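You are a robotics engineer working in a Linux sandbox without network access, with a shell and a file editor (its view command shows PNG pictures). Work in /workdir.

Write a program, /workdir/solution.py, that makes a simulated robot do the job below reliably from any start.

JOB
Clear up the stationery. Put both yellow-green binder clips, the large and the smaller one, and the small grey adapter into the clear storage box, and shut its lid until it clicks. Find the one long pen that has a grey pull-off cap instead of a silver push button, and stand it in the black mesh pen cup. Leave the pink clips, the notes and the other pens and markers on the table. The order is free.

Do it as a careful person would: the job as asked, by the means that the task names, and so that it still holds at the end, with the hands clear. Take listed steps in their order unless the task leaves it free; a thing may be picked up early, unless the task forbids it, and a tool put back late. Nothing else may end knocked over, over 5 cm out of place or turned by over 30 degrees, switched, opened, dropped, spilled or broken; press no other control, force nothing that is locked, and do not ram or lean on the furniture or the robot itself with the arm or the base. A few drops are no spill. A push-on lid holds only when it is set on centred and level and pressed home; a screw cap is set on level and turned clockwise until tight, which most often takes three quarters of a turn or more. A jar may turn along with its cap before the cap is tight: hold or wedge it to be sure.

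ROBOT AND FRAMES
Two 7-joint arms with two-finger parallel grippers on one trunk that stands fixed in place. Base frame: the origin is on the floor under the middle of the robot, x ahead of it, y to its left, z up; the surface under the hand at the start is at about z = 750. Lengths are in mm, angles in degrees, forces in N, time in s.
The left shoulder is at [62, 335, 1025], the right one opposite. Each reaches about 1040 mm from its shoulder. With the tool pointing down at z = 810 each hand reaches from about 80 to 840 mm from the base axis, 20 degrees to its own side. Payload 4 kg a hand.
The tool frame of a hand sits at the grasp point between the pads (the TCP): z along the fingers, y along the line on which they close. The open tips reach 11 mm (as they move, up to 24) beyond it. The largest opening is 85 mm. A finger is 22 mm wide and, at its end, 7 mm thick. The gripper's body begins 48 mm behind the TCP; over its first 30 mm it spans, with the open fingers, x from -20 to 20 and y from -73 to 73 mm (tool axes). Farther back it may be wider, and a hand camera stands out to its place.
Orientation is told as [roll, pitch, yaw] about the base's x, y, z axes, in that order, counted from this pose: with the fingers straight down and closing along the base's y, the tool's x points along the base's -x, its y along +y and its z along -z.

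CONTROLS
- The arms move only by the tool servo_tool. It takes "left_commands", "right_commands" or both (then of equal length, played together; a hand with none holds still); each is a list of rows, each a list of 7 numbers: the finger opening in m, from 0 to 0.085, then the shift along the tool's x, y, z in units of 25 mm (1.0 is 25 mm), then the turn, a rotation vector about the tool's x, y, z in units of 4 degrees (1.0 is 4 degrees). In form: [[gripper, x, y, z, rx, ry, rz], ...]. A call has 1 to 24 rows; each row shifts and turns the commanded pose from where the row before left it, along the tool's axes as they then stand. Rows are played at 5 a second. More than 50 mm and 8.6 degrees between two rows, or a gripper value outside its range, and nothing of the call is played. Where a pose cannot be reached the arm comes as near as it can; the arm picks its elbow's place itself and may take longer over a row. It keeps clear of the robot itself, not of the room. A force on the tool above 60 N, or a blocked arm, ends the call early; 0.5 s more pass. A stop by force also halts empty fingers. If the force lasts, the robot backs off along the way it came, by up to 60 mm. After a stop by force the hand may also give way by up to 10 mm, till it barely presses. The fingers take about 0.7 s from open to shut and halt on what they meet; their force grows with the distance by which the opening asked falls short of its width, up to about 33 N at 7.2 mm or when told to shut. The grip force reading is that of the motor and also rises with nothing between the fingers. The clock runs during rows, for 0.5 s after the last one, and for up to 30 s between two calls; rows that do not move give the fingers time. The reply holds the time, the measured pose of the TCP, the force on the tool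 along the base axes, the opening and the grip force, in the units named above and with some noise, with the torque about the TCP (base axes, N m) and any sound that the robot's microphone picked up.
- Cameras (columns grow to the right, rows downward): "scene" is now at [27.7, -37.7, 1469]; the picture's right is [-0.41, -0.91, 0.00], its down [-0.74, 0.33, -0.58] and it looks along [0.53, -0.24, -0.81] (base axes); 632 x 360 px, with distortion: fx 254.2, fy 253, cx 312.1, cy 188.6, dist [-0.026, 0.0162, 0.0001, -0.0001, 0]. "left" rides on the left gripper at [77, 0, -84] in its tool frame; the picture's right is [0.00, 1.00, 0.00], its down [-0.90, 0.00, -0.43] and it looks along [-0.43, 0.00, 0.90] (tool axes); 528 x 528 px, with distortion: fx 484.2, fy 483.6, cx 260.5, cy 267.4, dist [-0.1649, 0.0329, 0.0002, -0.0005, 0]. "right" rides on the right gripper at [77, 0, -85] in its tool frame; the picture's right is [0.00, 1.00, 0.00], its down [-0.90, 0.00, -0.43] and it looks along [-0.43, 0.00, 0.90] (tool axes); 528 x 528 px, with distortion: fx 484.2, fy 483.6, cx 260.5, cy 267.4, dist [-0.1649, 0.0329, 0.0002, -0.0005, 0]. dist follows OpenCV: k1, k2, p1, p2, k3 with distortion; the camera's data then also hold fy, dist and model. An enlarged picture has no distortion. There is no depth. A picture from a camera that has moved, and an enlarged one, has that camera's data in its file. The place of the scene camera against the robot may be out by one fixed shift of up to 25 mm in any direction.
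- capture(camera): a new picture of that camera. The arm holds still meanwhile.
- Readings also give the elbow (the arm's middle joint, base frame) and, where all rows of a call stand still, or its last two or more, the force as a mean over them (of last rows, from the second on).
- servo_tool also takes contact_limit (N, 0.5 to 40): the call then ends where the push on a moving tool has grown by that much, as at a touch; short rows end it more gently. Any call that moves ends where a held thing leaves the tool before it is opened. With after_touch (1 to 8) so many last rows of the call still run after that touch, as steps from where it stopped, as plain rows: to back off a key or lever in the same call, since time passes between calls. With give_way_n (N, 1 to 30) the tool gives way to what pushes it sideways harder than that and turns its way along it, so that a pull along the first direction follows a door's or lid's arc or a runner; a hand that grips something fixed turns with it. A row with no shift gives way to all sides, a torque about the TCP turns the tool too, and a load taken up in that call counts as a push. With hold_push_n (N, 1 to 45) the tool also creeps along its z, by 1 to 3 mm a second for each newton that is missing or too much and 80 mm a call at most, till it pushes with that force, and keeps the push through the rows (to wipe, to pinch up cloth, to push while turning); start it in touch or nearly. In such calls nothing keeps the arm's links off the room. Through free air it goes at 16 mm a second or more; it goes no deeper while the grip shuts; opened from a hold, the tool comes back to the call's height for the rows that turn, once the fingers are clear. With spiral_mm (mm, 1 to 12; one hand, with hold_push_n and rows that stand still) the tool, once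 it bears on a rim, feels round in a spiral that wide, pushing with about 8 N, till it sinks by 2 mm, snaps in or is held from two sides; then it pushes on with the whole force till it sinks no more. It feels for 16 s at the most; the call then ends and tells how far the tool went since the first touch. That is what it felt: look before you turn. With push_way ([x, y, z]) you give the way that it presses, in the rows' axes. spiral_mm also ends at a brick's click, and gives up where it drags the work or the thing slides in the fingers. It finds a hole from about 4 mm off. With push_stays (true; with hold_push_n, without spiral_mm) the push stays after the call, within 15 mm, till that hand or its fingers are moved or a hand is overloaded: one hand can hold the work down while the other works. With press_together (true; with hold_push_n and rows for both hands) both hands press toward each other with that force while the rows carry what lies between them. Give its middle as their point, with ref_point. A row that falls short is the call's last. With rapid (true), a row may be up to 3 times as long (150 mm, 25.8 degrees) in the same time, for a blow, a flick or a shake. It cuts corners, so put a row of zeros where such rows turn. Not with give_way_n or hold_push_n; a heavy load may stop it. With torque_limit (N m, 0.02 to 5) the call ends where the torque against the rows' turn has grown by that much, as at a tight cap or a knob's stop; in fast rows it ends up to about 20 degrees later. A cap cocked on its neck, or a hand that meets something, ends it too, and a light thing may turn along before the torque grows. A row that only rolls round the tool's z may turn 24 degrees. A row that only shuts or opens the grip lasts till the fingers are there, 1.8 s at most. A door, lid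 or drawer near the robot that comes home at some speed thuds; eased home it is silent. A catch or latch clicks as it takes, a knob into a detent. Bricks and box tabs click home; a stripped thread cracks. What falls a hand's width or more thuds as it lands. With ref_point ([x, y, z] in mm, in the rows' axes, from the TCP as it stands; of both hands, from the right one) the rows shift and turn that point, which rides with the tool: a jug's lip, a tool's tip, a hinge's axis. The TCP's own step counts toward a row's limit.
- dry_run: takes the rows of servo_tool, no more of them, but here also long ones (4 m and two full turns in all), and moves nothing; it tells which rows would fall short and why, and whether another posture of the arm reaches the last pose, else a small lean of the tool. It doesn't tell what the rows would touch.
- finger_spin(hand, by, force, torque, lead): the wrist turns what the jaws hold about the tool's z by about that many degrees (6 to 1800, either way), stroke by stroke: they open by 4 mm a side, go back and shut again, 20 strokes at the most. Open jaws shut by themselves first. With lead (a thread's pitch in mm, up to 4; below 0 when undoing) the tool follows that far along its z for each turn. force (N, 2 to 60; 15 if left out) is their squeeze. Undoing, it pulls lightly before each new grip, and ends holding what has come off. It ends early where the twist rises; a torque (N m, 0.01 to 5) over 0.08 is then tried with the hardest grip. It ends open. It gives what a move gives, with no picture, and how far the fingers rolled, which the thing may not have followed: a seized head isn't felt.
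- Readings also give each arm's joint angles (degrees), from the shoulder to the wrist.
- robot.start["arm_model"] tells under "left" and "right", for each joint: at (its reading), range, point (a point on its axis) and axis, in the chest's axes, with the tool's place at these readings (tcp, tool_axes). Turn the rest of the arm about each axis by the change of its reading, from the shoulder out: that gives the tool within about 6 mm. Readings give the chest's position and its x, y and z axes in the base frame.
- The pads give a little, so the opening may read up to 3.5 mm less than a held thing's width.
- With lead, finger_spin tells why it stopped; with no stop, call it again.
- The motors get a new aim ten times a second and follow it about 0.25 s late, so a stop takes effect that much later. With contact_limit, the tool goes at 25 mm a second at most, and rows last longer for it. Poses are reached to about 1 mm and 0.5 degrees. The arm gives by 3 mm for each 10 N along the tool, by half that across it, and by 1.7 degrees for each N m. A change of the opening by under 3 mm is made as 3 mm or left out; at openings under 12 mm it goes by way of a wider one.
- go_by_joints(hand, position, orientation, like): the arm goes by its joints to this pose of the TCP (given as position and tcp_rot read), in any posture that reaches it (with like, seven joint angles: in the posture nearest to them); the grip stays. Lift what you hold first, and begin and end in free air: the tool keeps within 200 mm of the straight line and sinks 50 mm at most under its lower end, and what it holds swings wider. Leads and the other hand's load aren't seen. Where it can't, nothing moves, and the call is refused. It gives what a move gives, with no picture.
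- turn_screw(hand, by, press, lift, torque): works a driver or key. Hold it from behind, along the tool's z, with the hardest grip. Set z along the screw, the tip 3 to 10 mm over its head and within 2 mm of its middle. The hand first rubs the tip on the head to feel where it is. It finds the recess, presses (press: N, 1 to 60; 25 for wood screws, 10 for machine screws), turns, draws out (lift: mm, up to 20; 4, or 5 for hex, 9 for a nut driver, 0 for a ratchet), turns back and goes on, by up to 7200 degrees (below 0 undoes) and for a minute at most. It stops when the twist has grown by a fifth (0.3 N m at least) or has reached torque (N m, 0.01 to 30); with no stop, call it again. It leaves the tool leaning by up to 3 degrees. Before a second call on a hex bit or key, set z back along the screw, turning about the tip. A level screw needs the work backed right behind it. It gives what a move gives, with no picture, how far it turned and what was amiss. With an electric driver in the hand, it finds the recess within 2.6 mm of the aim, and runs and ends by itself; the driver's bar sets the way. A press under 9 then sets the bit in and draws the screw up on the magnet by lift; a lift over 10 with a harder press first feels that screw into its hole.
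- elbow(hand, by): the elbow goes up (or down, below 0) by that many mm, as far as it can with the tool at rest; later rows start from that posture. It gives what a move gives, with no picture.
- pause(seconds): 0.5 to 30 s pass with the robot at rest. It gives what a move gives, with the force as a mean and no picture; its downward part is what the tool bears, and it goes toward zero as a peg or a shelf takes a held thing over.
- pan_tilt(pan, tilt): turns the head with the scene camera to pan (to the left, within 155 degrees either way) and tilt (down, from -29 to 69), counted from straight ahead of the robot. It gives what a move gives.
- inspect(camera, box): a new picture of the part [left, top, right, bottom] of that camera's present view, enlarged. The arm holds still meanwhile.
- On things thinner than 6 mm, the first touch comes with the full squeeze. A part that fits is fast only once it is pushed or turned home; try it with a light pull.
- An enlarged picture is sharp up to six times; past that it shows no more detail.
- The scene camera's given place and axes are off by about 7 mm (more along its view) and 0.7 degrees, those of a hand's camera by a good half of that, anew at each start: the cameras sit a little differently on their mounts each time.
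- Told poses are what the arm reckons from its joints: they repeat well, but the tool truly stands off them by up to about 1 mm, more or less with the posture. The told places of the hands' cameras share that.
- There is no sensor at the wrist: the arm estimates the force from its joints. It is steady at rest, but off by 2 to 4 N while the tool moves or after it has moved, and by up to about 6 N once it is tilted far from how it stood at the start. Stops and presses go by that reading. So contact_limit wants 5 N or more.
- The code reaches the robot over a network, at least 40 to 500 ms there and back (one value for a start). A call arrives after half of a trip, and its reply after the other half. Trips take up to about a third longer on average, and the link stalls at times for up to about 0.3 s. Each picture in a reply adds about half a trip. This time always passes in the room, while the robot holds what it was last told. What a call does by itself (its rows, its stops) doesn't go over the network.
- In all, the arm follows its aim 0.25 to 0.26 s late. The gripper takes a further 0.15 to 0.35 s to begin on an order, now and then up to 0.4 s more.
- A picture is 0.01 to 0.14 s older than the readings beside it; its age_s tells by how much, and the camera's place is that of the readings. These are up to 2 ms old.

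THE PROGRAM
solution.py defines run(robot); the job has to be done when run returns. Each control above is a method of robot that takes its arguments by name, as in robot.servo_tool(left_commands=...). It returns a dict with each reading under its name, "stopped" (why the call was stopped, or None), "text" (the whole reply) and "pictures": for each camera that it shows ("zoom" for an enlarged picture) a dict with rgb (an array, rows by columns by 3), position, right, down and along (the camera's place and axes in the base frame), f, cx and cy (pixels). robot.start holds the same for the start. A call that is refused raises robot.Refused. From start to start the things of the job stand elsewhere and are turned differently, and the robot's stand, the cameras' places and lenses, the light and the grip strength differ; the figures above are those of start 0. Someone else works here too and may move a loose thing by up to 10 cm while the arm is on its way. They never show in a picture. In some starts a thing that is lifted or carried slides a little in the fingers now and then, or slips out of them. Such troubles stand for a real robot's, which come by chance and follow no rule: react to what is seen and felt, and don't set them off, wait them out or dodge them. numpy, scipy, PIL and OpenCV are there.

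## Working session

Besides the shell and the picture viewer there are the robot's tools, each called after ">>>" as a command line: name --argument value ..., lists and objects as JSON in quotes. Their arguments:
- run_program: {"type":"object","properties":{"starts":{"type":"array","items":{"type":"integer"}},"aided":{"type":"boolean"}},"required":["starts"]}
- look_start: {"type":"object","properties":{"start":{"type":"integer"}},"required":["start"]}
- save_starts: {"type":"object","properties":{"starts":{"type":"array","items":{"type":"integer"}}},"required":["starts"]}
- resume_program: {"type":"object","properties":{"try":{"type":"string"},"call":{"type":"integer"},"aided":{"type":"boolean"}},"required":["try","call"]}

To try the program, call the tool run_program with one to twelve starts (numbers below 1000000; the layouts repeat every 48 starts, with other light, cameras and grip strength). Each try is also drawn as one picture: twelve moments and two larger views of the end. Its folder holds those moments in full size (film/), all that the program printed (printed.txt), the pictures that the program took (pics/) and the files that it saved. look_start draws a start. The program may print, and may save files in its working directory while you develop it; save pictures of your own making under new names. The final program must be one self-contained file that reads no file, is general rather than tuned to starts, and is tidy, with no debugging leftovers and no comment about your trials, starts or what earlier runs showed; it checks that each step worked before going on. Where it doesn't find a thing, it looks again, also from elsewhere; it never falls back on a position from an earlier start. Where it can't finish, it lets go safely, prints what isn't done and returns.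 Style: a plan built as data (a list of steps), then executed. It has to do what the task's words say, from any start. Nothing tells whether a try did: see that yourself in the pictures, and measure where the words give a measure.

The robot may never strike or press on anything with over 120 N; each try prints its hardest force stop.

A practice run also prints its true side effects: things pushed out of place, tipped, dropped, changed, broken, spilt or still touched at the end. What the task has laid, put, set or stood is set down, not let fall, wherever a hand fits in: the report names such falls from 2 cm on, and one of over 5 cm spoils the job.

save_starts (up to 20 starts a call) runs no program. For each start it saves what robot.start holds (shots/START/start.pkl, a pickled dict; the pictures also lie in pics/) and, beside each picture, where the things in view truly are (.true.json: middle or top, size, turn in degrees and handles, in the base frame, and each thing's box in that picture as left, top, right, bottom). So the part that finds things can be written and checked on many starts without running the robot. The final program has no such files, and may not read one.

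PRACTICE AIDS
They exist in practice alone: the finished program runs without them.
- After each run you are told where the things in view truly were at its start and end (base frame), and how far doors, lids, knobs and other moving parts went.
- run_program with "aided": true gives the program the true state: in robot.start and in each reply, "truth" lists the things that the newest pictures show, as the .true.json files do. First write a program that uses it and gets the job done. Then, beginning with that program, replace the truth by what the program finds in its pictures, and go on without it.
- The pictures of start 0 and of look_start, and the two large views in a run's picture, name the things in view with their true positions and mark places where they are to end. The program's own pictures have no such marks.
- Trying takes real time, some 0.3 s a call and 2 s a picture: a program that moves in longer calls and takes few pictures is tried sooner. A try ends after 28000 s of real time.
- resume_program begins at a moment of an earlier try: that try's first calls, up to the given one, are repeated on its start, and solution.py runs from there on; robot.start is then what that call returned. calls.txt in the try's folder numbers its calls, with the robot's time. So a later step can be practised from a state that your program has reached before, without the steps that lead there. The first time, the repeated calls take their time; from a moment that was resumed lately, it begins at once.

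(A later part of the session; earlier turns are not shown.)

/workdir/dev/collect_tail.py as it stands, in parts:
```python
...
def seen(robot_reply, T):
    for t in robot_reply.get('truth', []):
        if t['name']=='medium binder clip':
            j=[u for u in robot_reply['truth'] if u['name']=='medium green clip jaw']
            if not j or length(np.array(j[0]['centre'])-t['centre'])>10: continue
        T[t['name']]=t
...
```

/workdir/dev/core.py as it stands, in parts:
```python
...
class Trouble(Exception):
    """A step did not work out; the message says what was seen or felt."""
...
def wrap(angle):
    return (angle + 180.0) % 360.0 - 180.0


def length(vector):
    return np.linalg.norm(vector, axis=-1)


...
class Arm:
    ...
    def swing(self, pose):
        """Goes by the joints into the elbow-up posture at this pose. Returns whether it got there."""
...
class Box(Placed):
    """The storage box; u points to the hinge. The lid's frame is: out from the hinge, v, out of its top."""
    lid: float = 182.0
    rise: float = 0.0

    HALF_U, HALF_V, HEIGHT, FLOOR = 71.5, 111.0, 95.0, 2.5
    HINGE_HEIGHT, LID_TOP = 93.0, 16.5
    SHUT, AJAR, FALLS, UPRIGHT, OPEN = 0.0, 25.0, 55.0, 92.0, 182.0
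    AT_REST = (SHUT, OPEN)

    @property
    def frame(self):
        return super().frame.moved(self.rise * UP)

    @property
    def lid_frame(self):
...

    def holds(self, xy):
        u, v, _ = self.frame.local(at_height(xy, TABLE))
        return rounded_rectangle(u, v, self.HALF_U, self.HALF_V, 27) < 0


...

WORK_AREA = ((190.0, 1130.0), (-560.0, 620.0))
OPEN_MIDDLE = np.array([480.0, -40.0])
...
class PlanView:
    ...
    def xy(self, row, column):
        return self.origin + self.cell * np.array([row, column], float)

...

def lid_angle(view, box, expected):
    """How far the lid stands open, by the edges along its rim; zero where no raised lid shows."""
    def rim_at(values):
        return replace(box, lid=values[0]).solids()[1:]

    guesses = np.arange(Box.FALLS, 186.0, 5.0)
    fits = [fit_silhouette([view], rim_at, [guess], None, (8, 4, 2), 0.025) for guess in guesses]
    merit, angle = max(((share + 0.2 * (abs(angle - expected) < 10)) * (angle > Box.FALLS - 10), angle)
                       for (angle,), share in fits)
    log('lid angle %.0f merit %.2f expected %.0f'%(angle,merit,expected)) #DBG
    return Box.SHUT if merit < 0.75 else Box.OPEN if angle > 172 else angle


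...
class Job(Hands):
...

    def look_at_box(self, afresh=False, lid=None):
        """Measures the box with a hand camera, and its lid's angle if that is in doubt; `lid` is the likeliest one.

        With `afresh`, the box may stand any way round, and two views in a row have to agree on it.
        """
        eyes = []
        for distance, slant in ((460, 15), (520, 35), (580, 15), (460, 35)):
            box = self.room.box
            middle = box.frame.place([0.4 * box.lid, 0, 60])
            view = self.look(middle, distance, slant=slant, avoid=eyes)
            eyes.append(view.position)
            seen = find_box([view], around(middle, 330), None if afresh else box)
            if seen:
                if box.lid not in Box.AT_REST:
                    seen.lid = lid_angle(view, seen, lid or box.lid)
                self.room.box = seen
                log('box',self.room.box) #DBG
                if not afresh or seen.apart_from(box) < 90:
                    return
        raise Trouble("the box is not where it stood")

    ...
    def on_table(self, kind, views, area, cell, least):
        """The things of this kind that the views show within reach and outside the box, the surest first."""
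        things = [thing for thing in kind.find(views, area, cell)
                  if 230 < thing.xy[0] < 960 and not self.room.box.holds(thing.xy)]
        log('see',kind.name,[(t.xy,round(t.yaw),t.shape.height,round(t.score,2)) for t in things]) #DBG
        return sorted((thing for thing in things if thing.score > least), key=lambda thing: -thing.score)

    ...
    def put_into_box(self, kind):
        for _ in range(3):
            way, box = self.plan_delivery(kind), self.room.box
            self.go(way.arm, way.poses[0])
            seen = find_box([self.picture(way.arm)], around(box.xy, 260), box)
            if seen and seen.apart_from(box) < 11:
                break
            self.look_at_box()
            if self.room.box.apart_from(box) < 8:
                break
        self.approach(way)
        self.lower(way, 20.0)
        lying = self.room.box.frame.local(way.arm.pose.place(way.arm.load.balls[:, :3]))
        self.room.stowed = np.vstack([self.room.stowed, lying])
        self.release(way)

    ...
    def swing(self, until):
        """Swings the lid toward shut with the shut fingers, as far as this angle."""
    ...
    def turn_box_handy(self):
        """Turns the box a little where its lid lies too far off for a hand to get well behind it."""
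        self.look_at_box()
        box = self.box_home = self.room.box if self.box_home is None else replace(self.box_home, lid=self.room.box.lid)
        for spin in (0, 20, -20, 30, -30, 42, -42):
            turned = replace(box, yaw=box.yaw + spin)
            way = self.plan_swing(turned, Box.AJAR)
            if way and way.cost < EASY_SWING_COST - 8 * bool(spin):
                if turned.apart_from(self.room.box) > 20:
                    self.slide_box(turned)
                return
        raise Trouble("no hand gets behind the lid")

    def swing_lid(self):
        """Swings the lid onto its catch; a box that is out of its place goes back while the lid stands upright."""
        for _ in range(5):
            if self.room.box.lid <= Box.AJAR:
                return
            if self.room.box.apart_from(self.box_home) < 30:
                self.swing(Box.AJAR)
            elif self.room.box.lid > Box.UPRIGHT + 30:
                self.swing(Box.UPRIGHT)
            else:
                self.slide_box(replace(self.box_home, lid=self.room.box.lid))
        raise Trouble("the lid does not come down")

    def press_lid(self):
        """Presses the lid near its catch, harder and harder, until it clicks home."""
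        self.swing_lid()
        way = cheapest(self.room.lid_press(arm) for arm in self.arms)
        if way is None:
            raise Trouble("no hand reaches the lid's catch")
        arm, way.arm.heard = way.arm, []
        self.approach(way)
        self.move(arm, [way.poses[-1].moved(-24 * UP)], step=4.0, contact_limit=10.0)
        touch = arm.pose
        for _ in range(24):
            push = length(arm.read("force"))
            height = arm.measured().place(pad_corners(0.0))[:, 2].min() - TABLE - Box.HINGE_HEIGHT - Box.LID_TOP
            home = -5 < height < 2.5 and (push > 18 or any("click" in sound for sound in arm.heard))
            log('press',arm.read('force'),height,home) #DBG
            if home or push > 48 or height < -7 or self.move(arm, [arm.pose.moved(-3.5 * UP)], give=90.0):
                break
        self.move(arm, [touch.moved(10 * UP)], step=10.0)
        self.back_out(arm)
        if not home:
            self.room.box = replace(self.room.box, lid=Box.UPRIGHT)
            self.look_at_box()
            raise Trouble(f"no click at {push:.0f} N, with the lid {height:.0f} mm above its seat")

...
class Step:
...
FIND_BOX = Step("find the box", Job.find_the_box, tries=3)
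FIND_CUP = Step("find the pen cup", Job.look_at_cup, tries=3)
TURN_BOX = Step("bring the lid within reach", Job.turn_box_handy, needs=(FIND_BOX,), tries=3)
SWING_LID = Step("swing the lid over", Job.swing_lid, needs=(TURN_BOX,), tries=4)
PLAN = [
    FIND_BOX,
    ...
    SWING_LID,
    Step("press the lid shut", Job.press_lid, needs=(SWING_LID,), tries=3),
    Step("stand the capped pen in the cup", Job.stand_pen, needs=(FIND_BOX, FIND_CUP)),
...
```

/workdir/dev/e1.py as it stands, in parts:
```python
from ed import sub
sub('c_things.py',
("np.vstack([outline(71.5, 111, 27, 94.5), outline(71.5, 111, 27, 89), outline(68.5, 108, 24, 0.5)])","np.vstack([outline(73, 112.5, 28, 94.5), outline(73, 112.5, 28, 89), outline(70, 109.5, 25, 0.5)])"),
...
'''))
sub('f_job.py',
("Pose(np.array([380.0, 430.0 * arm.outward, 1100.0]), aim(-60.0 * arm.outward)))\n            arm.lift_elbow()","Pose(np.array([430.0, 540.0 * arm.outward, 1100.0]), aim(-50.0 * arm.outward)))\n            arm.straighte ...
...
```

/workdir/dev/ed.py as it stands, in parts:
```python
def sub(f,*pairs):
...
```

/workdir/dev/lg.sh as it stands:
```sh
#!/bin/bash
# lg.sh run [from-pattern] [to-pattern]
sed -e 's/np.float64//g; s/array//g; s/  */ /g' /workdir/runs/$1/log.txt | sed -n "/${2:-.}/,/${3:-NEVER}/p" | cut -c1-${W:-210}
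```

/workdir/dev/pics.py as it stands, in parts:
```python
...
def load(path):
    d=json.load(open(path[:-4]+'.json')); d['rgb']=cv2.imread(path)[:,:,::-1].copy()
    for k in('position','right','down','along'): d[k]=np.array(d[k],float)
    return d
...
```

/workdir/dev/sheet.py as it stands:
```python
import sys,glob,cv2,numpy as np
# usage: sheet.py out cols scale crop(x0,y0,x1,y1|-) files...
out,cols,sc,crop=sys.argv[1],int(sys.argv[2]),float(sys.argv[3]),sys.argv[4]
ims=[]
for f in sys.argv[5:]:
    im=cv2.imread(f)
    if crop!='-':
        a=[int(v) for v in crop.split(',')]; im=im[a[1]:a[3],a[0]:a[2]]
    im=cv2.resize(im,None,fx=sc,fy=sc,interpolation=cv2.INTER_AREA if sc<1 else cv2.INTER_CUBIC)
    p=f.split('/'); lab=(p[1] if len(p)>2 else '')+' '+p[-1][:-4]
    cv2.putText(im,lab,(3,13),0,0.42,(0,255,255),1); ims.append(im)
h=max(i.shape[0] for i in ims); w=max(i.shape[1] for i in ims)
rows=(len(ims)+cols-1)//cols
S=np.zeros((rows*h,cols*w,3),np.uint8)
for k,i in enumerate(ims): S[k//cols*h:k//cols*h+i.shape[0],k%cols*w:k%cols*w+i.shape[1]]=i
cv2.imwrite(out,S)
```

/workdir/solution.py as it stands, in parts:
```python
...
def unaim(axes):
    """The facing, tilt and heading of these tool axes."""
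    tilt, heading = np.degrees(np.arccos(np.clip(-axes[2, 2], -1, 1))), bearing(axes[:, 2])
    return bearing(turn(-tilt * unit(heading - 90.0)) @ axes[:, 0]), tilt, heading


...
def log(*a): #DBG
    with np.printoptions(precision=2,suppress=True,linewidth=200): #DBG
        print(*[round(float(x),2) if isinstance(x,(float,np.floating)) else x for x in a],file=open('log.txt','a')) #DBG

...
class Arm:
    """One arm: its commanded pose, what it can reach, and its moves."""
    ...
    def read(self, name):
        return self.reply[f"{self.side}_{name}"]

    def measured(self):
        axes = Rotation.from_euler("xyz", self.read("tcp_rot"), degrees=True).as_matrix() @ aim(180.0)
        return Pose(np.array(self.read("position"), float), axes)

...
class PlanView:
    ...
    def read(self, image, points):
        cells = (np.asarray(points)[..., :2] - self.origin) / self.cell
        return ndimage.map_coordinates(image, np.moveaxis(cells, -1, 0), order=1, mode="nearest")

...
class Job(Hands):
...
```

View /workdir/viz/s.png

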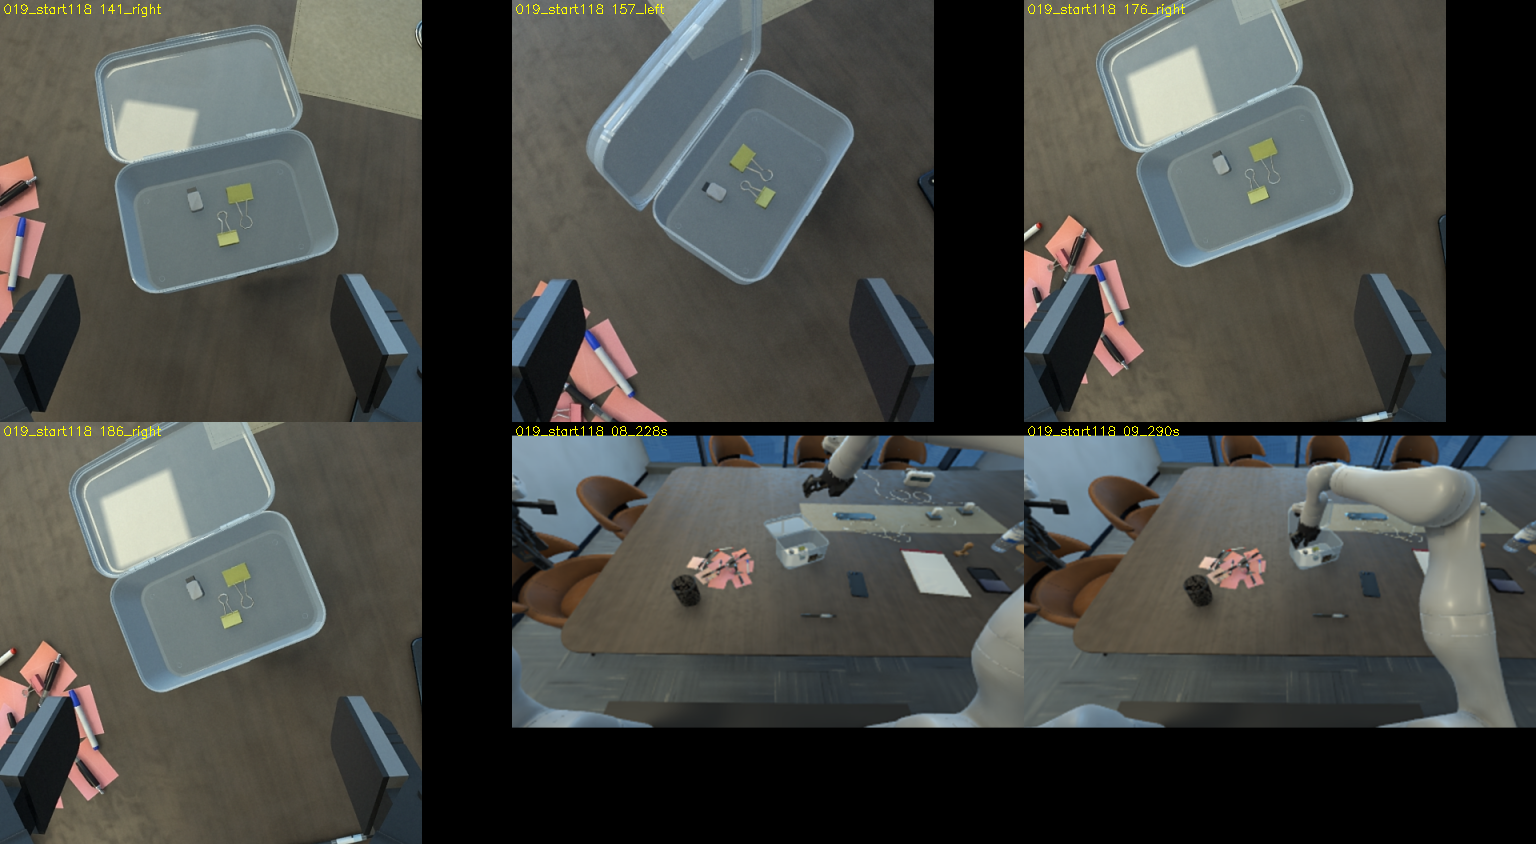

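```bash
cd /workdir; R=runs/019_start118; python3 dev/sheet.py viz/s.png 2 4 260,20,460,190 $R/film/08_228s.png $R/film/09_290s.png; cat dev/faults1.py | head -40; cat dev/build.sh
```

```text
# ---- fault injection (test only)
_fb,_fc=find_box,find_cup
def find_box(views,area,last=None): return None if views[0].unsure else _fb(views,area,last)
def find_cup(views,area,last=None): return None if views[0].unsure else _fc(views,area,last)
F={'moved':0,'drop':0}
_loc=Job.locate
def locate(self,kind):
    t=_loc(self,kind)
    if kind is CLIPS and not F['moved']:
        F['moved']=1; d=OPEN_MIDDLE-t.xy+[-150,0]; t=replace(t,xy=t.xy+85*d/length(d)); self.expected[kind]=t.xy; log('FAULT moved',t.xy)
    return t
Job.locate=locate
_grasp=Job.grasp
def grasp(self,kind,thing,way):
    _grasp(self,kind,thing,way)
    F['drop']+=1; arm=way.arm
    if F['drop'] in(1,3,5,7):
        log('FAULT drop',kind.name,arm.pose.point)
        arm.grip(45); arm.grip(0); self.move(arm,[arm.pose.moved(5*UP)])
Job.grasp=grasp
#!/bin/bash
# build.sh [final]: joins the parts; "final" leaves the debug lines out
cd /workdir; cat src/[a-z]_*.py > dev/core.py
if [ "$1" = final ]; then grep -v '#DBG' dev/core.py | python -c "import sys;print(sys.stdin.read().rstrip().replace('\n\n\n\n','\n\n\n'))" > solution.py; else cp dev/core.py solution.py; fi
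python -c "import ast;ast.parse(open('solution.py').read())"
```

View /workdir/viz/s.png

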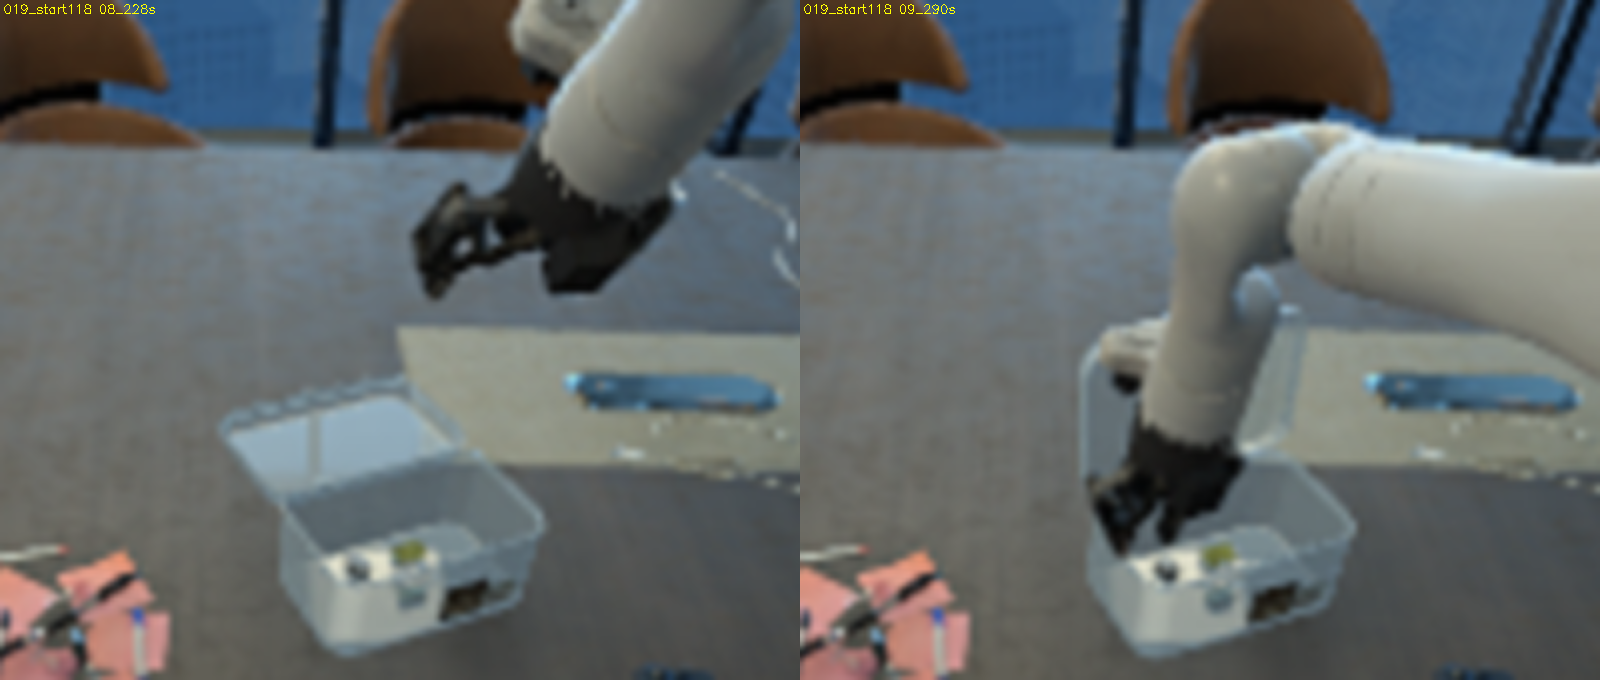

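```bash
cd /workdir; cat > dev/trace_lid.py <<'E'

# ---- trace (test only)
TR={'on':False}
_follow=Arm.follow
def follow(self,way,**k):
    r=_follow(self,way,**k)
    if TR['on']:
        rep=self.robot.capture(camera='scene')
        for t in rep.get('truth',[]):
            if t['name']=='storage box lid': log('   LID',rep['clock'],t.get('now'),self.side,self.measured().point,np.array(unaim(self.measured().axes)),self.read('force'))
    return r
Arm.follow=follow
_sl=Job.slide_box
def slide_box(self,goal):
    TR['on']=goal.lid<150
    try: _sl(self,goal)
    finally: TR['on']=False
Job.slide_box=slide_box
E
dev/build.sh; cat dev/trace_lid.py >> solution.py; for r in runs/*_start22 runs/*_start70; do echo $r; W=150 dev/lg.sh $(basename $r) "STEP bring" "STEP press" | grep -v "^lid swing" ; done 2>/dev/null | tail -60
```

```text
box match 2.14 shares [0.92] [ 823.08 -191.62] 24.39 182.0 0.0
box Box(xy=([ 823.08, -191.62]), yaw=(24.390533799986315), lid=182.0, rise=(0.0))
== STEP swing the lid over 188.0
approach left [943.82 -18.16 787.97] [-85. 62. -40.] cost 38.48 open 0.0 t 5.0
swung None [-1.5, -0.6, 1.8]
 TRUTH large binder clip [ 859. -180. 757. -157. 4.]
 TRUTH storage box [ 827. -192. 798. 24. 0.]
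 TRUTH medium binder clip [ 798. -177. 756. 23. 3.]
 TRUTH adapter [ 819. -228. 759. -157. 0.]
 TRUTH storage box lid [ 903. -159. 917. 88.7 0. ]
camera left [-3.52 2.09 8.3 ] 0.89
box match 1.60 shares [0.55 0.73 0.46] [ 826.82 -188.48] 23.82 0.0 0.0
lid angle 85 share 0.91
box Box(xy=([ 826.82, -188.48]), yaw=(23.82092770261147), lid=(85.313614775011), rise=(0.0))
approach right [ 754.55 -102.33 854.59] [23.82 15. 23.82] cost 12.95 open 36.0 t 193.4
lowered None [ 0.25 0.73 -0.99] [-1.0, 0.2, 0.8] w 35.9
wall grip 2.9 [-1.9, 0.5, 0.2]
 TRUTH large binder clip [ 856. -191. 757. -176. 4.]
 TRUTH storage box [ 823. -192. 798. 4. 0.]
 TRUTH medium binder clip [ 802. -169. 756. 3. 3.]
 TRUTH adapter [ 806. -225. 759. -176. 0.]
 TRUTH storage box lid [ 907. -185. 917. 89.6 0. ]
box match 1.60 shares [0.83 0.63 0.61] [ 819.09 -194.35] 4.49 85.31 0.0
lid angle 91 share 0.77
box Box(xy=([ 819.09, -194.35]), yaw=(4.493120908123387), lid=(91.47751416216593), rise=(0.0))
approach left [934.56 -76.63 964.19] [-140. 82. -50.] cost 35.85 open 0.0 t 235.5
swung None [0.2, -0.7, 2.3]
 TRUTH storage box lid [ 822. -192. 859. 2.8 0. ]
box match 1.25 shares [0.5 0.61 0.38] [ 821.78 -190.44] 5.15 0.0 0.0
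lid angle 36 share 0.08
box Box(xy=([ 821.78, -190.44]), yaw=(5.14978280228874), lid=0.0, rise=(0.0))
== STEP press the lid shut 306.5
runs/014_start70
== STEP bring the lid within reach 160.4
box merit 2.90 share 0.79 [ 826.69 -187.14] 4.66 182.0 -0.84 next 1.06
box Box(xy=([ 826.69, -187.14]), yaw=(4.656388022379076), lid=182.0, rise=0.0)
approach right [813.59 -79.85 853.56] [ 4.66 22.5 4.66] cost 10.82 open 36.0 t 166.5
lowered None [0.01 0.55 0.74] [0.6, 0.2, -2.6] w 36.0
wall grip 2.7 [-0.6, 0.1, -2.0]
 TRUTH large binder clip [ 830. -184. 757. 12. 4.]
 TRUTH storage box [ 830. -187. 798. 25. 0.]
 TRUTH medium binder clip [ 787. -143. 756. 25. 3.]
 TRUTH adapter [ 886. -223. 759. 176. 0.]
 TRUTH storage box lid [ 963. -127. 827. 182.3 0. ]
box merit 2.88 share 0.78 [ 828.24 -186.01] 24.96 182.0 -0.37 next 1.16
box Box(xy=([ 828.24, -186.01]), yaw=(24.96367178350991), lid=182.0, rise=0.0)
== STEP swing the lid over 192.3
approach left [947.36 -11.22 788.02] [-85. 62. -40.] cost 38.73 open 0.0 t 5.0
straighten right [-64.4, 22.6, -52.5, 77.6, 17.5, 88.1, 63.7]
 now [-29.9, 15.4, -0.1, 78.4, -0.1, 86.2, 79.8]
swung None [0.1, 0.2, -1.9]
 TRUTH large binder clip [ 829. -188. 757. 11. 4.]
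 TRUTH storage box [ 829. -191. 798. 24. 0.]
 TRUTH medium binder clip [ 786. -146. 756. 25. 3.]
 TRUTH adapter [ 884. -228. 759. 176. 0.]
 TRUTH storage box lid [ 908. -156. 916. 91.2 0. ]
box merit 2.34 share 0.78 [ 830.57 -194.48] 23.85 92.0 2.36 next 1.45
lid angle 92 share 0.63
box Box(xy=([ 830.57, -194.48]), yaw=(23.854515969599703), lid=0.0, rise=0.0)
== STEP press the lid shut 230.8
```

>>> run_program --starts '[118]' --aided true

```text
start 118: the program crashed; ended at 260 s after 129 calls; force stops 0; side effects: none; picture: runs/020_start118/film.png
truly, at the start (base frame, mm): large binder clip middle [732.0, 21.0, 754.0], turned -138.0 degrees; storage box middle [829.0, -188.0, 798.0], turned 4.0 degrees; medium binder clip middle [365.0, 76.0, 753.0], turned 37.0 degrees; adapter middle [358.0, -75.0, 756.0], turned 135.0 degrees; storage box lid middle [974.0, -178.0, 827.0], turned to 182.3 degrees (shut 0.0, open 182.0); capped pen middle [470.0, -235.0, 755.0], turned 0.0 degrees; pen cup middle [551.0, 299.0, 799.0], turned 2.0 degrees; pen cap middle [471.0, -179.0, 755.0], turned 0.0 degrees; medium green clip jaw middle [365.0, 77.0, 756.0], turned to -0.0 degrees (shut 0.0, open 36.0); upper medium green clip handle middle [383.0, 90.0, 754.0], turned to -0.0 degrees (shut 0.0, open 163.0)
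truly, at the end (base frame, mm): large binder clip middle [871.0, -207.0, 757.0], turned -156.0 degrees; storage box middle [830.0, -194.0, 798.0], turned 24.0 degrees; medium binder clip middle [809.0, -203.0, 756.0], turned 25.0 degrees; adapter middle [848.0, -154.0, 759.0], turned -155.0 degrees; storage box lid middle [912.0, -157.0, 915.0], turned to 94.4 degrees (shut 0.0, open 182.0); capped pen middle [470.0, -235.0, 755.0], turned 0.0 degrees; pen cup middle [551.0, 299.0, 799.0], turned 2.0 degrees; phone middle [640.0, -432.0, 754.0], turned 84.0 degrees
truly, parts that move: storage box lid turns from 0 (shut) to 182 (open) degrees: 182.3 at the start, 94.4 to 182.3 on the way, 94.4 at the end; medium green clip jaw turns from 0 (shut) to 36 (open) degrees: -0 at the start, -0 to -0 on the way, -0 at the end; upper medium green clip handle turns from 0 (shut) to 163 (open) degrees: -0 at the start, -0 to -0 on the way, -0 at the end; upper large green clip handle turns from 0 (shut) to 162 (open) degrees: -0 at the start, -0 to -0 on the way, -0 at the end; large green clip jaw turns from 0 (shut) to 36 (open) degrees: -0 at the start, -0 to -0 on the way, -0 at the end; lower large green clip handle turns from 0 (shut) to 162 (open) degrees: -0 at the start, -0 to -0 on the way, -0 at the end; black pen button slides from 0 (shut) to 7 (open) mm: -0 at the start, -0 to -0 on the way, -0 at the end; small pink clip jaw turns from 0 (shut) to 36 (open) degrees: -0 at the start, -0 to -0 on the way, -0 at the end
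Traceback (most recent call last):
  File "solution.py", line 1673, in run
    if all(need in done for need in step.needs) and attempt(job, step):
                                                    ~~~~~~~^^^^^^^^^^^
  File "solution.py", line 1660, in attempt
    step.action(job, *step.arguments)
    ~~~~~~~~~~~^^^^^^^^^^^^^^^^^^^^^^
  File "solution.py", line 1574, in swing_lid
    self.slide_box(replace(self.box_home, lid=self.room.box.lid))
    ~~~~~~~~~~~~~~^^^^^^^^^^^^^^^^^^^^^^^^^^^^^^^^^^^^^^^^^^^^^^^
  File "solution.py", line 1705, in slide_box
    try: _sl(self,goal)
         ~~~^^^^^^^^^^^
  File "solution.py", line 1519, in slide_box
    self.approach(way)
    ~~~~~~~~~~~~~^^^^^
  File "solution.py", line 1192, in approach
    self.go(arm, way.poses[0])
    ~~~~~~~^^^^^^^^^^^^^^^^^^^
  File "solution.py", line 1179, in go
    self.park(self.arms[arm is self.arms[0]])
    ~~~~~~~~~^^^^^^^^^^^^^^^^^^^^^^^^^^^^^^^^
  File "solution.py", line 1174, in park
    self.travel(arm, Pose(np.array([430.0, 540.0 * arm.outward, 1100.0]), aim(-50.0 * arm.outward)))
    ~~~~~~~~~~~^^^^^^^^^^^^^^^^^^^^^^^^^^^^^^^^^^^^^^^^^^^^^^^^^^^^^^^^^^^^^^^^^^^^^^^^^^^^^^^^^^^^^
  File "solution.py", line 1167, in travel
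    self.move_freely(arm, way + [goal])
    ~~~~~~~~~~~~~~~~^^^^^^^^^^^^^^^^^^^
  File "solution.py", line 1142, in move_freely
    stop = self.move(arm, poses, **options)
  File "solution.py", line 1135, in move
    stop, arm.parked = arm.follow(poses, **options), False
                       ~~~~~~~~~~^^^^^^^^^^^^^^^^^^
  File "solution.py", line 1699, in follow
    if t['name']=='storage box lid': log('   LID',rep['clock'],t.get('now'),self.side,self.measured().point,np.array(unaim(self.measured().axes)),self.read('force'))
                                                  ~~~^^^^^^^^^
KeyError: 'clock'
```

```bash
cd /workdir; sed -i "s/rep\['clock'\]/self.reply['clock']/" dev/trace_lid.py; dev/build.sh; cat dev/trace_lid.py >> solution.py; cat dev/t16.py; cat dev/pics.py
```

```text
import core,glob,re,sys,time
from core import *
from pics import load
msgs=[]; core.log=lambda *a:msgs.append(a)
# lid angle on saved pictures: find the picture that follows each swing
for d in sorted(glob.glob('../runs/01[234]_*')):
    L=open(d+'/log.txt').read()
    if 'lid angle' not in L or '013_start55' in d: continue
    t=np.array(re.findall(r'TRUTH \S* storage box \[([^\]]*)\]',L)[-1].split(),float)
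    a,b=[float(re.search('== STEP %s\D*([0-9.]+)'%s,L)[1]) for s in('swing','press')]
    calls={int(l.split()[0]):float(l.split()[1]) for l in open(d+'/calls.txt') if 'capture' in l}
    fs=sorted(glob.glob(d+'/pics/*t.png'))
    import json
    out=[]
    for f in fs:
        p=load(f)
        if length(p['position']-[*t[:2],810])<380 or p['position'][2]<1100: continue
        v=View(p); bx=find_box([v],around(t[:2],330),Box(t[:2],t[3],92.))
        if bx is None or bx.lid==182: continue
        lid_angle(v,bx,92.); out.append(f[-13:-4]+' '+msgs[-1][0][10:-12])
    print(d[8:],out,flush=True)
import json,cv2,numpy as np
def load(path):
    d=json.load(open(path[:-4]+'.json')); d['rgb']=cv2.imread(path)[:,:,::-1].copy()
    for k in('position','right','down','along'): d[k]=np.array(d[k],float)
    return d
def project(d,P):
    Q=P-d['position']; z=Q@d['along']; x=Q@d['right']/z; y=Q@d['down']/z
    if 'dist' in d:
        k1,k2,p1,p2,k3=d['dist']; r=x*x+y*y; g=1+r*(k1+r*(k2+r*k3))
        x,y=x*g+2*p1*x*y+p2*(r+2*x*x),y*g+p1*(r+2*y*y)+2*p2*x*y
    return np.stack([d['f']*x+d['cx'],d.get('fy',d['f'])*y+d['cy']],-1)
def plane(d,o,a,b,ra,rb,s,grid=20):
    A,B=np.meshgrid(np.arange(ra[0],ra[1],1/s),np.arange(rb[0],rb[1],1/s))
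    uv=project(d,np.array(o)+A[...,None]*np.array(a)+B[...,None]*np.array(b)).astype(np.float32)
    im=cv2.remap(d['rgb'],uv[...,0],uv[...,1],cv2.INTER_CUBIC)[:,:,::-1].copy()
    if grid:
        ov=im.copy()
        for x in range(-400,400,grid):
            if ra[0]<=x<ra[1]: cv2.line(ov,(int((x-ra[0])*s),0),(int((x-ra[0])*s),9999),(0,255,255),1); cv2.putText(im,str(x),(int((x-ra[0])*s)+2,12),0,.35,(0,255,0))
            if rb[0]<=x<rb[1]: cv2.line(ov,(0,int((x-rb[0])*s)),(9999,int((x-rb[0])*s)),(0,255,255),1); cv2.putText(im,str(x),(2,int((x-rb[0])*s)-2),0,.35,(0,255,0))
        im=cv2.addWeighted(im,.75,ov,.25,0)
    return im

def mosaic(pics,z=752,x=(180,1150),y=(-600,650),s=1.0):
    X,Y=np.meshgrid(np.arange(x[1],x[0],-1/s),np.arange(y[1],y[0],-1/s),indexing='ij')
    P=np.stack([X,Y,np.full_like(X,z)],-1); out=np.zeros(X.shape+(3,),np.uint8); best=np.zeros(X.shape)
    for d in pics:
        uv=project(d,P).astype(np.float32); h,w=d['rgb'].shape[:2]
        m=np.minimum(np.minimum(uv[...,0],w-1-uv[...,0]),np.minimum(uv[...,1],h-1-uv[...,1]))
        im=cv2.remap(d['rgb'],uv[...,0],uv[...,1],cv2.INTER_LINEAR); k=m>best; out[k]=im[k]; best[k]=m[k]
    return out
```

>>> run_program --starts '[118]' --aided true

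```text
start 118: the program ran to its end; ended at 418 s after 211 calls; force stops 0; side effects: none; picture: runs/021_start118/film.png
truly, at the start (base frame, mm): large binder clip middle [732.0, 21.0, 754.0], turned -138.0 degrees; storage box middle [829.0, -188.0, 798.0], turned 4.0 degrees; medium binder clip middle [365.0, 76.0, 753.0], turned 37.0 degrees; adapter middle [358.0, -75.0, 756.0], turned 135.0 degrees; storage box lid middle [974.0, -178.0, 827.0], turned to 182.3 degrees (shut 0.0, open 182.0); capped pen middle [470.0, -235.0, 755.0], turned 0.0 degrees; pen cup middle [551.0, 299.0, 799.0], turned 2.0 degrees; pen cap middle [471.0, -179.0, 755.0], turned 0.0 degrees; medium green clip jaw middle [365.0, 77.0, 756.0], turned to -0.0 degrees (shut 0.0, open 36.0); upper medium green clip handle middle [383.0, 90.0, 754.0], turned to -0.0 degrees (shut 0.0, open 163.0)
truly, at the end (base frame, mm): storage box middle [832.0, -191.0, 798.0], turned 4.0 degrees; adapter middle [864.0, -160.0, 759.0], turned -175.0 degrees; storage box lid middle [977.0, -180.0, 827.0], turned to 182.3 degrees (shut 0.0, open 182.0); capped pen middle [549.0, 303.0, 819.0], turned -14.0 degrees; pen cup middle [551.0, 299.0, 799.0], turned 2.0 degrees; pen cap middle [550.0, 303.0, 875.0], turned -14.0 degrees; phone middle [640.0, -432.0, 754.0], turned 84.0 degrees
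truly, parts that move: storage box lid turns from 0 (shut) to 182 (open) degrees: 182.3 at the start, 95.2 to 182.3 on the way, 182.3 at the end; medium green clip jaw turns from 0 (shut) to 36 (open) degrees: -0 at the start, -0 to -0 on the way, -0 at the end; upper medium green clip handle turns from 0 (shut) to 163 (open) degrees: -0 at the start, -0 to -0 on the way, -0 at the end; upper large green clip handle turns from 0 (shut) to 162 (open) degrees: -0 at the start, -0 to -0 on the way, -0 at the end; large green clip jaw turns from 0 (shut) to 36 (open) degrees: -0 at the start, -0 to -0 on the way, -0 at the end; lower large green clip handle turns from 0 (shut) to 162 (open) degrees: -0 at the start, -0 to -0 on the way, -0 at the end; black pen button slides from 0 (shut) to 7 (open) mm: -0 at the start, -0 to -0 on the way, -0 at the end; black pen refill slides from 0 (shut) to 7 (open) mm: -0 at the start, -0 to -0 on the way, -0 at the end
press the lid shut: no click at 3 N, with the lid -7 mm above its seat
press the lid shut: no click at 2 N, with the lid -8 mm above its seat
press the lid shut: no click at 1 N, with the lid -11 mm above its seat
Not done: press the lid shut
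```

```bash
cd /workdir; W=190 dev/lg.sh 021_start118 "STEP swing" "STEP press" | grep -v "^lid swing"
```

```text
== STEP swing the lid over 220.3
approach left [951.42 -19.25 787.97] [-85. 62. -40.] cost 40.68 open 0.0 t 48.2
swung [-3.7, 0.6, 1.1]
 TRUTH large binder clip [ 867. -210. 757. -157. 4.]
 TRUTH storage box [ 827. -196. 798. 24. 0.]
 TRUTH medium binder clip [ 809. -205. 756. 23. 3.]
 TRUTH adapter [ 847. -156. 759. -156. 0.]
 TRUTH storage box lid [ 911. -159. 915. 95.3 0. ]
box merit 2.50 share 0.75 [ 821.61 -194.59] 23.59 92.0 -0.62 next 1.39
lid angle 87 merit 1.00 expected 92
box Box(xy=([ 821.61, -194.59]), yaw=(23.58772439049278), lid=(87.39358228952831), rise=0.0)
approach right [ 749.68 -108.15 854.59] [23.59 15. 23.59] cost 12.52 open 36.0 t 226.2
 LID 265.0 95.3 left [ 430.6 540.9 1100.4] [-49.8 0.14 -94.8 ] [0.1, -1.1, 1.3]
straighten left [11.1, 21.8, 62.1, 79.6, -19.3, 89.9, 99.1]
 now [-29.0, 15.4, 1.2, 78.4, -0.5, 86.3, 80.0]
 LID 274.1 95.3 right [ 723.9 -121.6 1038.3] [23.44 14.9 24.57] [-0.9, -2.0, -1.4]
 LID 278.5 95.3 right [ 723.7 -120.9 959.9] [23.55 15.11 25.04] [-2.2, -2.9, -2.8]
 LID 282.5 95.3 right [ 739.3 -113.9 897.5] [23.65 15.21 25.13] [-2.2, -1.9, -1.5]
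 LID 285.7 95.3 right [ 749.8 -108.7 854.7] [23.59 15.2 23.22] [-1.8, -0.7, -1.2]
lowered None [ 0.12 -0.55 0.11] [-1.8, -0.7, -1.2] w 36.4
wall grip 2.7 [-1.4, -0.8, -0.3]
 LID 291.4 97.8 right [788.4 -84.7 855.7] [ 4.21 15.1 4.58] [-2.5, -2.7, -0.3]
 LID 295.3 182.3 right [777.7 -85.3 898.5] [ 4.31 15.2 4.68] [-0.9, -1.7, -1.9]
 LID 297.0 182.3 right [759.3 -86.4 961.5] [ 4.33 15.2 5.06] [-1.2, -2.2, -1.4]
 LID 301.1 182.3 right [ 762.9 -233.3 1154.1] [-19.97 25.15 10. ] [-2.6, -2.5, -0.8]
 TRUTH large binder clip [ 864. -218. 757. -176. 4.]
 TRUTH storage box [ 832. -191. 798. 4. 0.]
 TRUTH medium binder clip [ 812. -194. 756. 4. 4.]
 TRUTH adapter [ 864. -160. 759. -175. 0.]
 TRUTH storage box lid [ 977. -180. 827. 182.3 0. ]
box merit 3.04 share 0.97 [ 830.73 -192.68] 4.64 182.0 -1.81 next 1.18
lid angle 180 merit 0.67 expected 87
box Box(xy=([ 830.73, -192.68]), yaw=(4.642358592628369), lid=0.0, rise=0.0)
== STEP press the lid shut 301.1
```

```bash
cd /workdir; for d in runs/01[5-9]_* ; do grep -B1 "lid angle" $d/log.txt | awk -v d=$(basename $d) '/box merit/{m=$3" "$5" lid "$(NF-3)} /lid angle/{print d, m, "|", $0}'; done | sed 's/lid angle//' | head -70; grep -h "lid swing" runs/01[2-9]_*/log.txt | awk '{print int($NF)}' | sort -n | uniq -c | tr '\n' ';'
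```

```text
016_start100 2.27 0.97 lid 0.0 |  54 merit 0.61 expected 25
016_start101 1.97 0.98 lid 0.0 |  180 merit 0.00 expected 25
016_start102 2.22 0.96 lid 92.0 |  77 merit 0.20 expected 25
016_start103 2.21 0.97 lid 0.0 |  95 merit 0.36 expected 25
016_start104 2.27 1.00 lid 92.0 |  184 merit 0.00 expected 25
016_start105 2.25 1.00 lid 92.0 |  184 merit 0.00 expected 25
016_start96 2.51 1.00 lid 92.0 |  90 merit 0.29 expected 25
016_start97 2.30 0.96 lid 92.0 |  74 merit 0.33 expected 25
016_start98 2.19 0.91 lid 92.0 |  51 merit 0.49 expected 25
016_start99 2.40 1.00 lid 92.0 |  71 merit 0.24 expected 25
017_start106 2.33 1.00 lid 92.0 |  85 merit 0.29 expected 25
017_start107 1.89 0.94 lid 0.0 |  126 merit 0.27 expected 25
017_start108 2.17 1.00 lid 92.0 |  96 merit 0.36 expected 25
017_start109 2.15 0.96 lid 92.0 |  77 merit 0.33 expected 25
017_start110 2.30 1.00 lid 0.0 |  174 merit 0.36 expected 25
018_start111 2.34 1.00 lid 92.0 |  99 merit 0.21 expected 25
018_start112 2.38 1.00 lid 92.0 |  104 merit 0.27 expected 25
018_start113 2.31 1.00 lid 92.0 |  90 merit 0.18 expected 25
018_start114 2.24 0.90 lid 92.0 |  52 merit 0.44 expected 25
018_start115 2.38 1.00 lid 92.0 |  89 merit 0.32 expected 25
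019_start116 2.15 1.00 lid 92.0 |  184 merit 0.00 expected 25
019_start117 2.19 1.00 lid 92.0 |  183 merit 0.00 expected 25
019_start118 2.59 0.86 lid 92.0 |  88 merit 1.02 expected 92
019_start118 3.05 0.97 lid 182.0 |  180 merit 0.70 expected 88
019_start118 3.06 0.97 lid 182.0 |  180 merit 0.72 expected 92
019_start118 2.99 0.97 lid 182.0 |  179 merit 0.70 expected 92
019_start118 2.98 0.97 lid 182.0 |  186 merit 0.64 expected 92
019_start119 2.24 1.00 lid 92.0 |  187 merit 0.00 expected 25
019_start120 1.98 0.76 lid 0.0 |  106 merit 0.53 expected 25
019_start121 2.09 0.88 lid 0.0 |  105 merit 0.54 expected 25
019_start122 2.03 0.81 lid 0.0 |  50 merit 0.53 expected 25
019_start123 2.26 1.00 lid 92.0 |  184 merit 0.00 expected 25
019_start124 2.07 0.87 lid 92.0 |  136 merit 0.40 expected 25
019_start125 2.35 1.00 lid 92.0 |  180 merit 0.00 expected 25
      1 14;     12 18;     38 19;      6 20;      8 21;      2 22;     16 23;     32 24;     24 25;      5 26;      4 30;     12 31;      8 32;      4 33;      3 34;      2 35;      2 36;      3 38;      4 39;      3 40;      2 47;      2 50;      2 53;      2 66;      2 77;      2 79;      1 82;      2 87;      2 88;      2 96;      2 103;      2 105;      4 108;      2 114;      1 128;      1 133;
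```

```bash
cd /workdir; ls shots | tr '\n' ' '; python3 - <<'E'
import glob,json,numpy as np
rows={}
for d in glob.glob('shots/*'):
    s=int(d.split('/')[1]); T={}
    for f in glob.glob(d+'/pics/*.true.json'):
        j=json.load(open(f)); j=j if isinstance(j,list) else j.get('things',j)
        for t in j:
            if t['name'] in('large binder clip','adapter','capped pen','pen cup','storage box','medium green clip jaw'): T[t['name']]=t.get('centre',t.get('middle'))
    rows[s]=T
for n in('large binder clip','adapter','capped pen','pen cup','storage box','medium green clip jaw'):
    P=np.array([r[n] for r in rows.values() if n in r]); print(n,len(P),'x',np.sort(P[:,0])[[0,1,2,-3,-2,-1]],'y',np.sort(P[:,1])[[0,1,2,-3,-2,-1]])
E
```

```text
0 1 10 11 12 13 14 15 16 17 18 19 2 20 21 22 23 24 25 26 27 28 29 3 4 5 6 7 8 9 large binder clip 29 x [289. 332. 340. 634. 730. 732.] y [-162.  -74.  -71.  269.  311.  334.]
adapter 30 x [236. 289. 294. 622. 648. 653.] y [-398. -378. -372.   55.   97.  100.]
capped pen 30 x [370. 420. 420. 520. 520. 520.] y [-285. -285. -285. -185. -185. -185.]
pen cup 30 x [317. 323. 329. 614. 619. 624.] y [ 43.  80. 101. 438. 455. 487.]
storage box 30 x [593. 594. 596. 834. 845. 881.] y [-293. -279. -255.  -58.  -58.  -46.]
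medium green clip jaw 23 x [306. 315. 329. 488. 590. 657.] y [-300. -238. -131.   87.  135.  230.]
```

```bash
cd /workdir; R=runs/019_start123; python3 dev/sheet.py viz/s.png 3 0.8 - $R/pics/009_scene.png $R/pics/010_zoom.png $R/pics/011_zoom.png $R/pics/012_zoom.png; ls $R/pics | head -30; cat dev/ed.py
```

```text
000_left.json
000_left.png
000_right.json
000_right.png
000_scene.json
000_scene.png
008_scene.json
008_scene.png
009_zoom.json
009_zoom.png
010_zoom.json
010_zoom.png
011_zoom.json
011_zoom.png
012_zoom.json
012_zoom.png
013_zoom.json
013_zoom.png
017_right.json
017_right.png
021_right.json
021_right.png
025_right.json
025_right.png
031_right.json
031_right.png
042_right.json
042_right.png
054_right.json
054_right.png
def sub(f,*pairs):
    f='/workdir/src/'+f; s=open(f).read()
    for a,b in pairs:
        if isinstance(a,tuple):
            i=s.index(a[0]); j=s.index(a[1],i) if a[1] else len(s); s=s[:i]+b+s[j:]
        else:
            assert s.count(a)==1,(f,a,s.count(a)); s=s.replace(a,b)
    open(f,'w').write(s)[ WARN:0@0.007] global loadsave.cpp:275 findDecoder imread_('runs/019_start123/pics/009_scene.png'): can't open/read file: check file path/integrity
Traceback (most recent call last):
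  File "/workdir/dev/sheet.py", line 9, in <module>
    im=cv2.resize(im,None,fx=sc,fy=sc,interpolation=cv2.INTER_AREA if sc<1 else cv2.INTER_CUBIC)
cv2.error: OpenCV(4.12.0) /io/opencv/modules/imgproc/src/resize.cpp:4208: error: (-215:Assertion failed) !ssize.empty() in function 'resize'
```

```bash
cd /workdir; R=runs/019_start123; python3 dev/sheet.py viz/s.png 3 0.7 - $R/pics/008_scene.png $R/pics/009_zoom.png $R/pics/010_zoom.png $R/pics/011_zoom.png $R/pics/012_zoom.png $R/pics/013_zoom.png
```

```text
(no output)
```

View /workdir/viz/s.png

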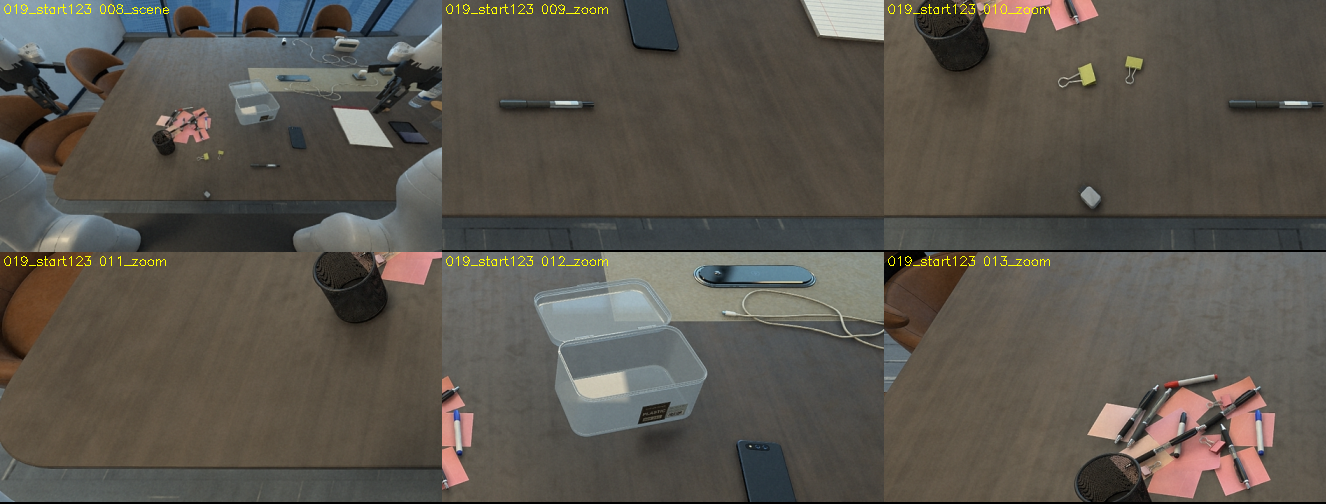

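```bash
cd /workdir/dev; cp core.py core_before.py; python3 - <<'E'
from ed import sub
sub('c_things.py',("0.0, 25.0, 55.0, 92.0, 182.0","0.0, 25.0, 55.0, 82.0, 182.0"),
("""    def holds(self, xy):""","""    def stands_like(self, other):
        \"\"\"Whether nobody would call it out of place, if it had stood like the other box before.\"\"\"
        return length(self.xy - other.xy) < 30 and abs(wrap(self.yaw - other.yaw)) < 25

    def holds(self, xy):"""))
sub('d_vision.py',("WORK_AREA = ((190.0, 1130.0)","WORK_AREA = ((150.0, 1130.0)"),
("""def lid_angle(view, box, expected):
    \"\"\"How far the lid stands open, by the edges along its rim; zero where no raised lid shows.\"\"\"""",
"""def lid_angle(view, box, expected, raised):
    \"\"\"How far the lid stands open, by the edges along its rim; zero where it neither shows nor is known `raised`.\"\"\""""),
("return Box.SHUT if merit < 0.75 else","return Box.SHUT if merit < 0.75 and not raised else"))
sub('f_job.py',
("def look_at_box(self, afresh=False, lid=None):","def look_at_box(self, afresh=False, lid=None, raised=False):"),
("""        With `afresh`, the box may stand any way round, and two views in a row have to agree on it.
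""","""        With `afresh`, the box may stand any way round, and two views in a row have to agree on it.
        With `raised`, the lid is known not to lie on the box.
"""),
("""                if box.lid not in Box.AT_REST:
                    seen.lid = lid_angle(view, seen, lid or box.lid)""","""                if box.lid not in Box.AT_REST and seen.lid != Box.OPEN:
                    seen.lid = lid_angle(view, seen, lid or box.lid, raised)"""),
("230 < thing.xy[0] < 960","170 < thing.xy[0] < 960"),
("for spin in (0, 20, -20, 30, -30, 42, -42):","for spin in (0, 20, -20, 32, -32, 44, -44):"),
(("    def swing_lid(self):","    def press_lid(self):"),'''    def swing_lid(self):
        """Swings the lid onto its catch; a box that is out of its place goes back while the lid stands upright."""
        for _ in range(6):
            if self.room.box.lid <= Box.AJAR:
                return
            if self.room.box.lid == Box.OPEN:
                self.turn_box_handy()
            if self.room.box.stands_like(self.box_home):
                self.swing(Box.AJAR)
            elif self.room.box.lid > Box.UPRIGHT + 30:
                self.swing(Box.UPRIGHT)
            else:
                self.slide_box(replace(self.box_home, lid=self.room.box.lid))
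        raise Trouble("the lid does not come down")

'''),
("""            self.look_at_box()
            raise Trouble(f"no click at {push:.0f} N, with the lid {height:.0f} mm above its seat")""",
"""            self.look_at_box(raised=height <= -5)
            raise Trouble(f"no click at {push:.0f} N, with the fingers {height:+.0f} mm from the shut lid's height")"""),
("""TURN_BOX = Step("bring the lid within reach", Job.turn_box_handy, needs=(FIND_BOX,), tries=3)
SWING_LID = Step("swing the lid over", Job.swing_lid, needs=(TURN_BOX,), tries=4)""",
"""SWING_LID = Step("swing the lid over", Job.swing_lid, needs=(FIND_BOX,), tries=5)"""),
("""    TURN_BOX,
""",""),
("needs=(SWING_LID,), tries=3)","needs=(SWING_LID,), tries=4)"),
)
E
cd ..; dev/build.sh; cat > dev/faults3.py <<'E'

# ---- fault injection (test only): far turn with the way back; a lid wrongly taken for shut
import inspect as _i
F={'n':0}
_ps=Job.plan_swing
def plan_swing(self,box,until):
    w=_ps(self,box,until)
    if w and _i.stack()[1].function=='turn_box_handy' and F['n']==0 and abs(wrap(box.yaw-self.box_home.yaw))<25: return None
    return w
Job.plan_swing=plan_swing
_sb=Job.slide_box
def slide_box(self,goal):
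    _sb(self,goal)
    if goal.lid<150 and F['n']==0:
        F['n']=1; log('FAULT lid believed shut'); self.room.box=replace(self.room.box,lid=Box.SHUT)
Job.slide_box=slide_box
E
cat dev/faults3.py >> solution.py
```

```text
(no output)
```

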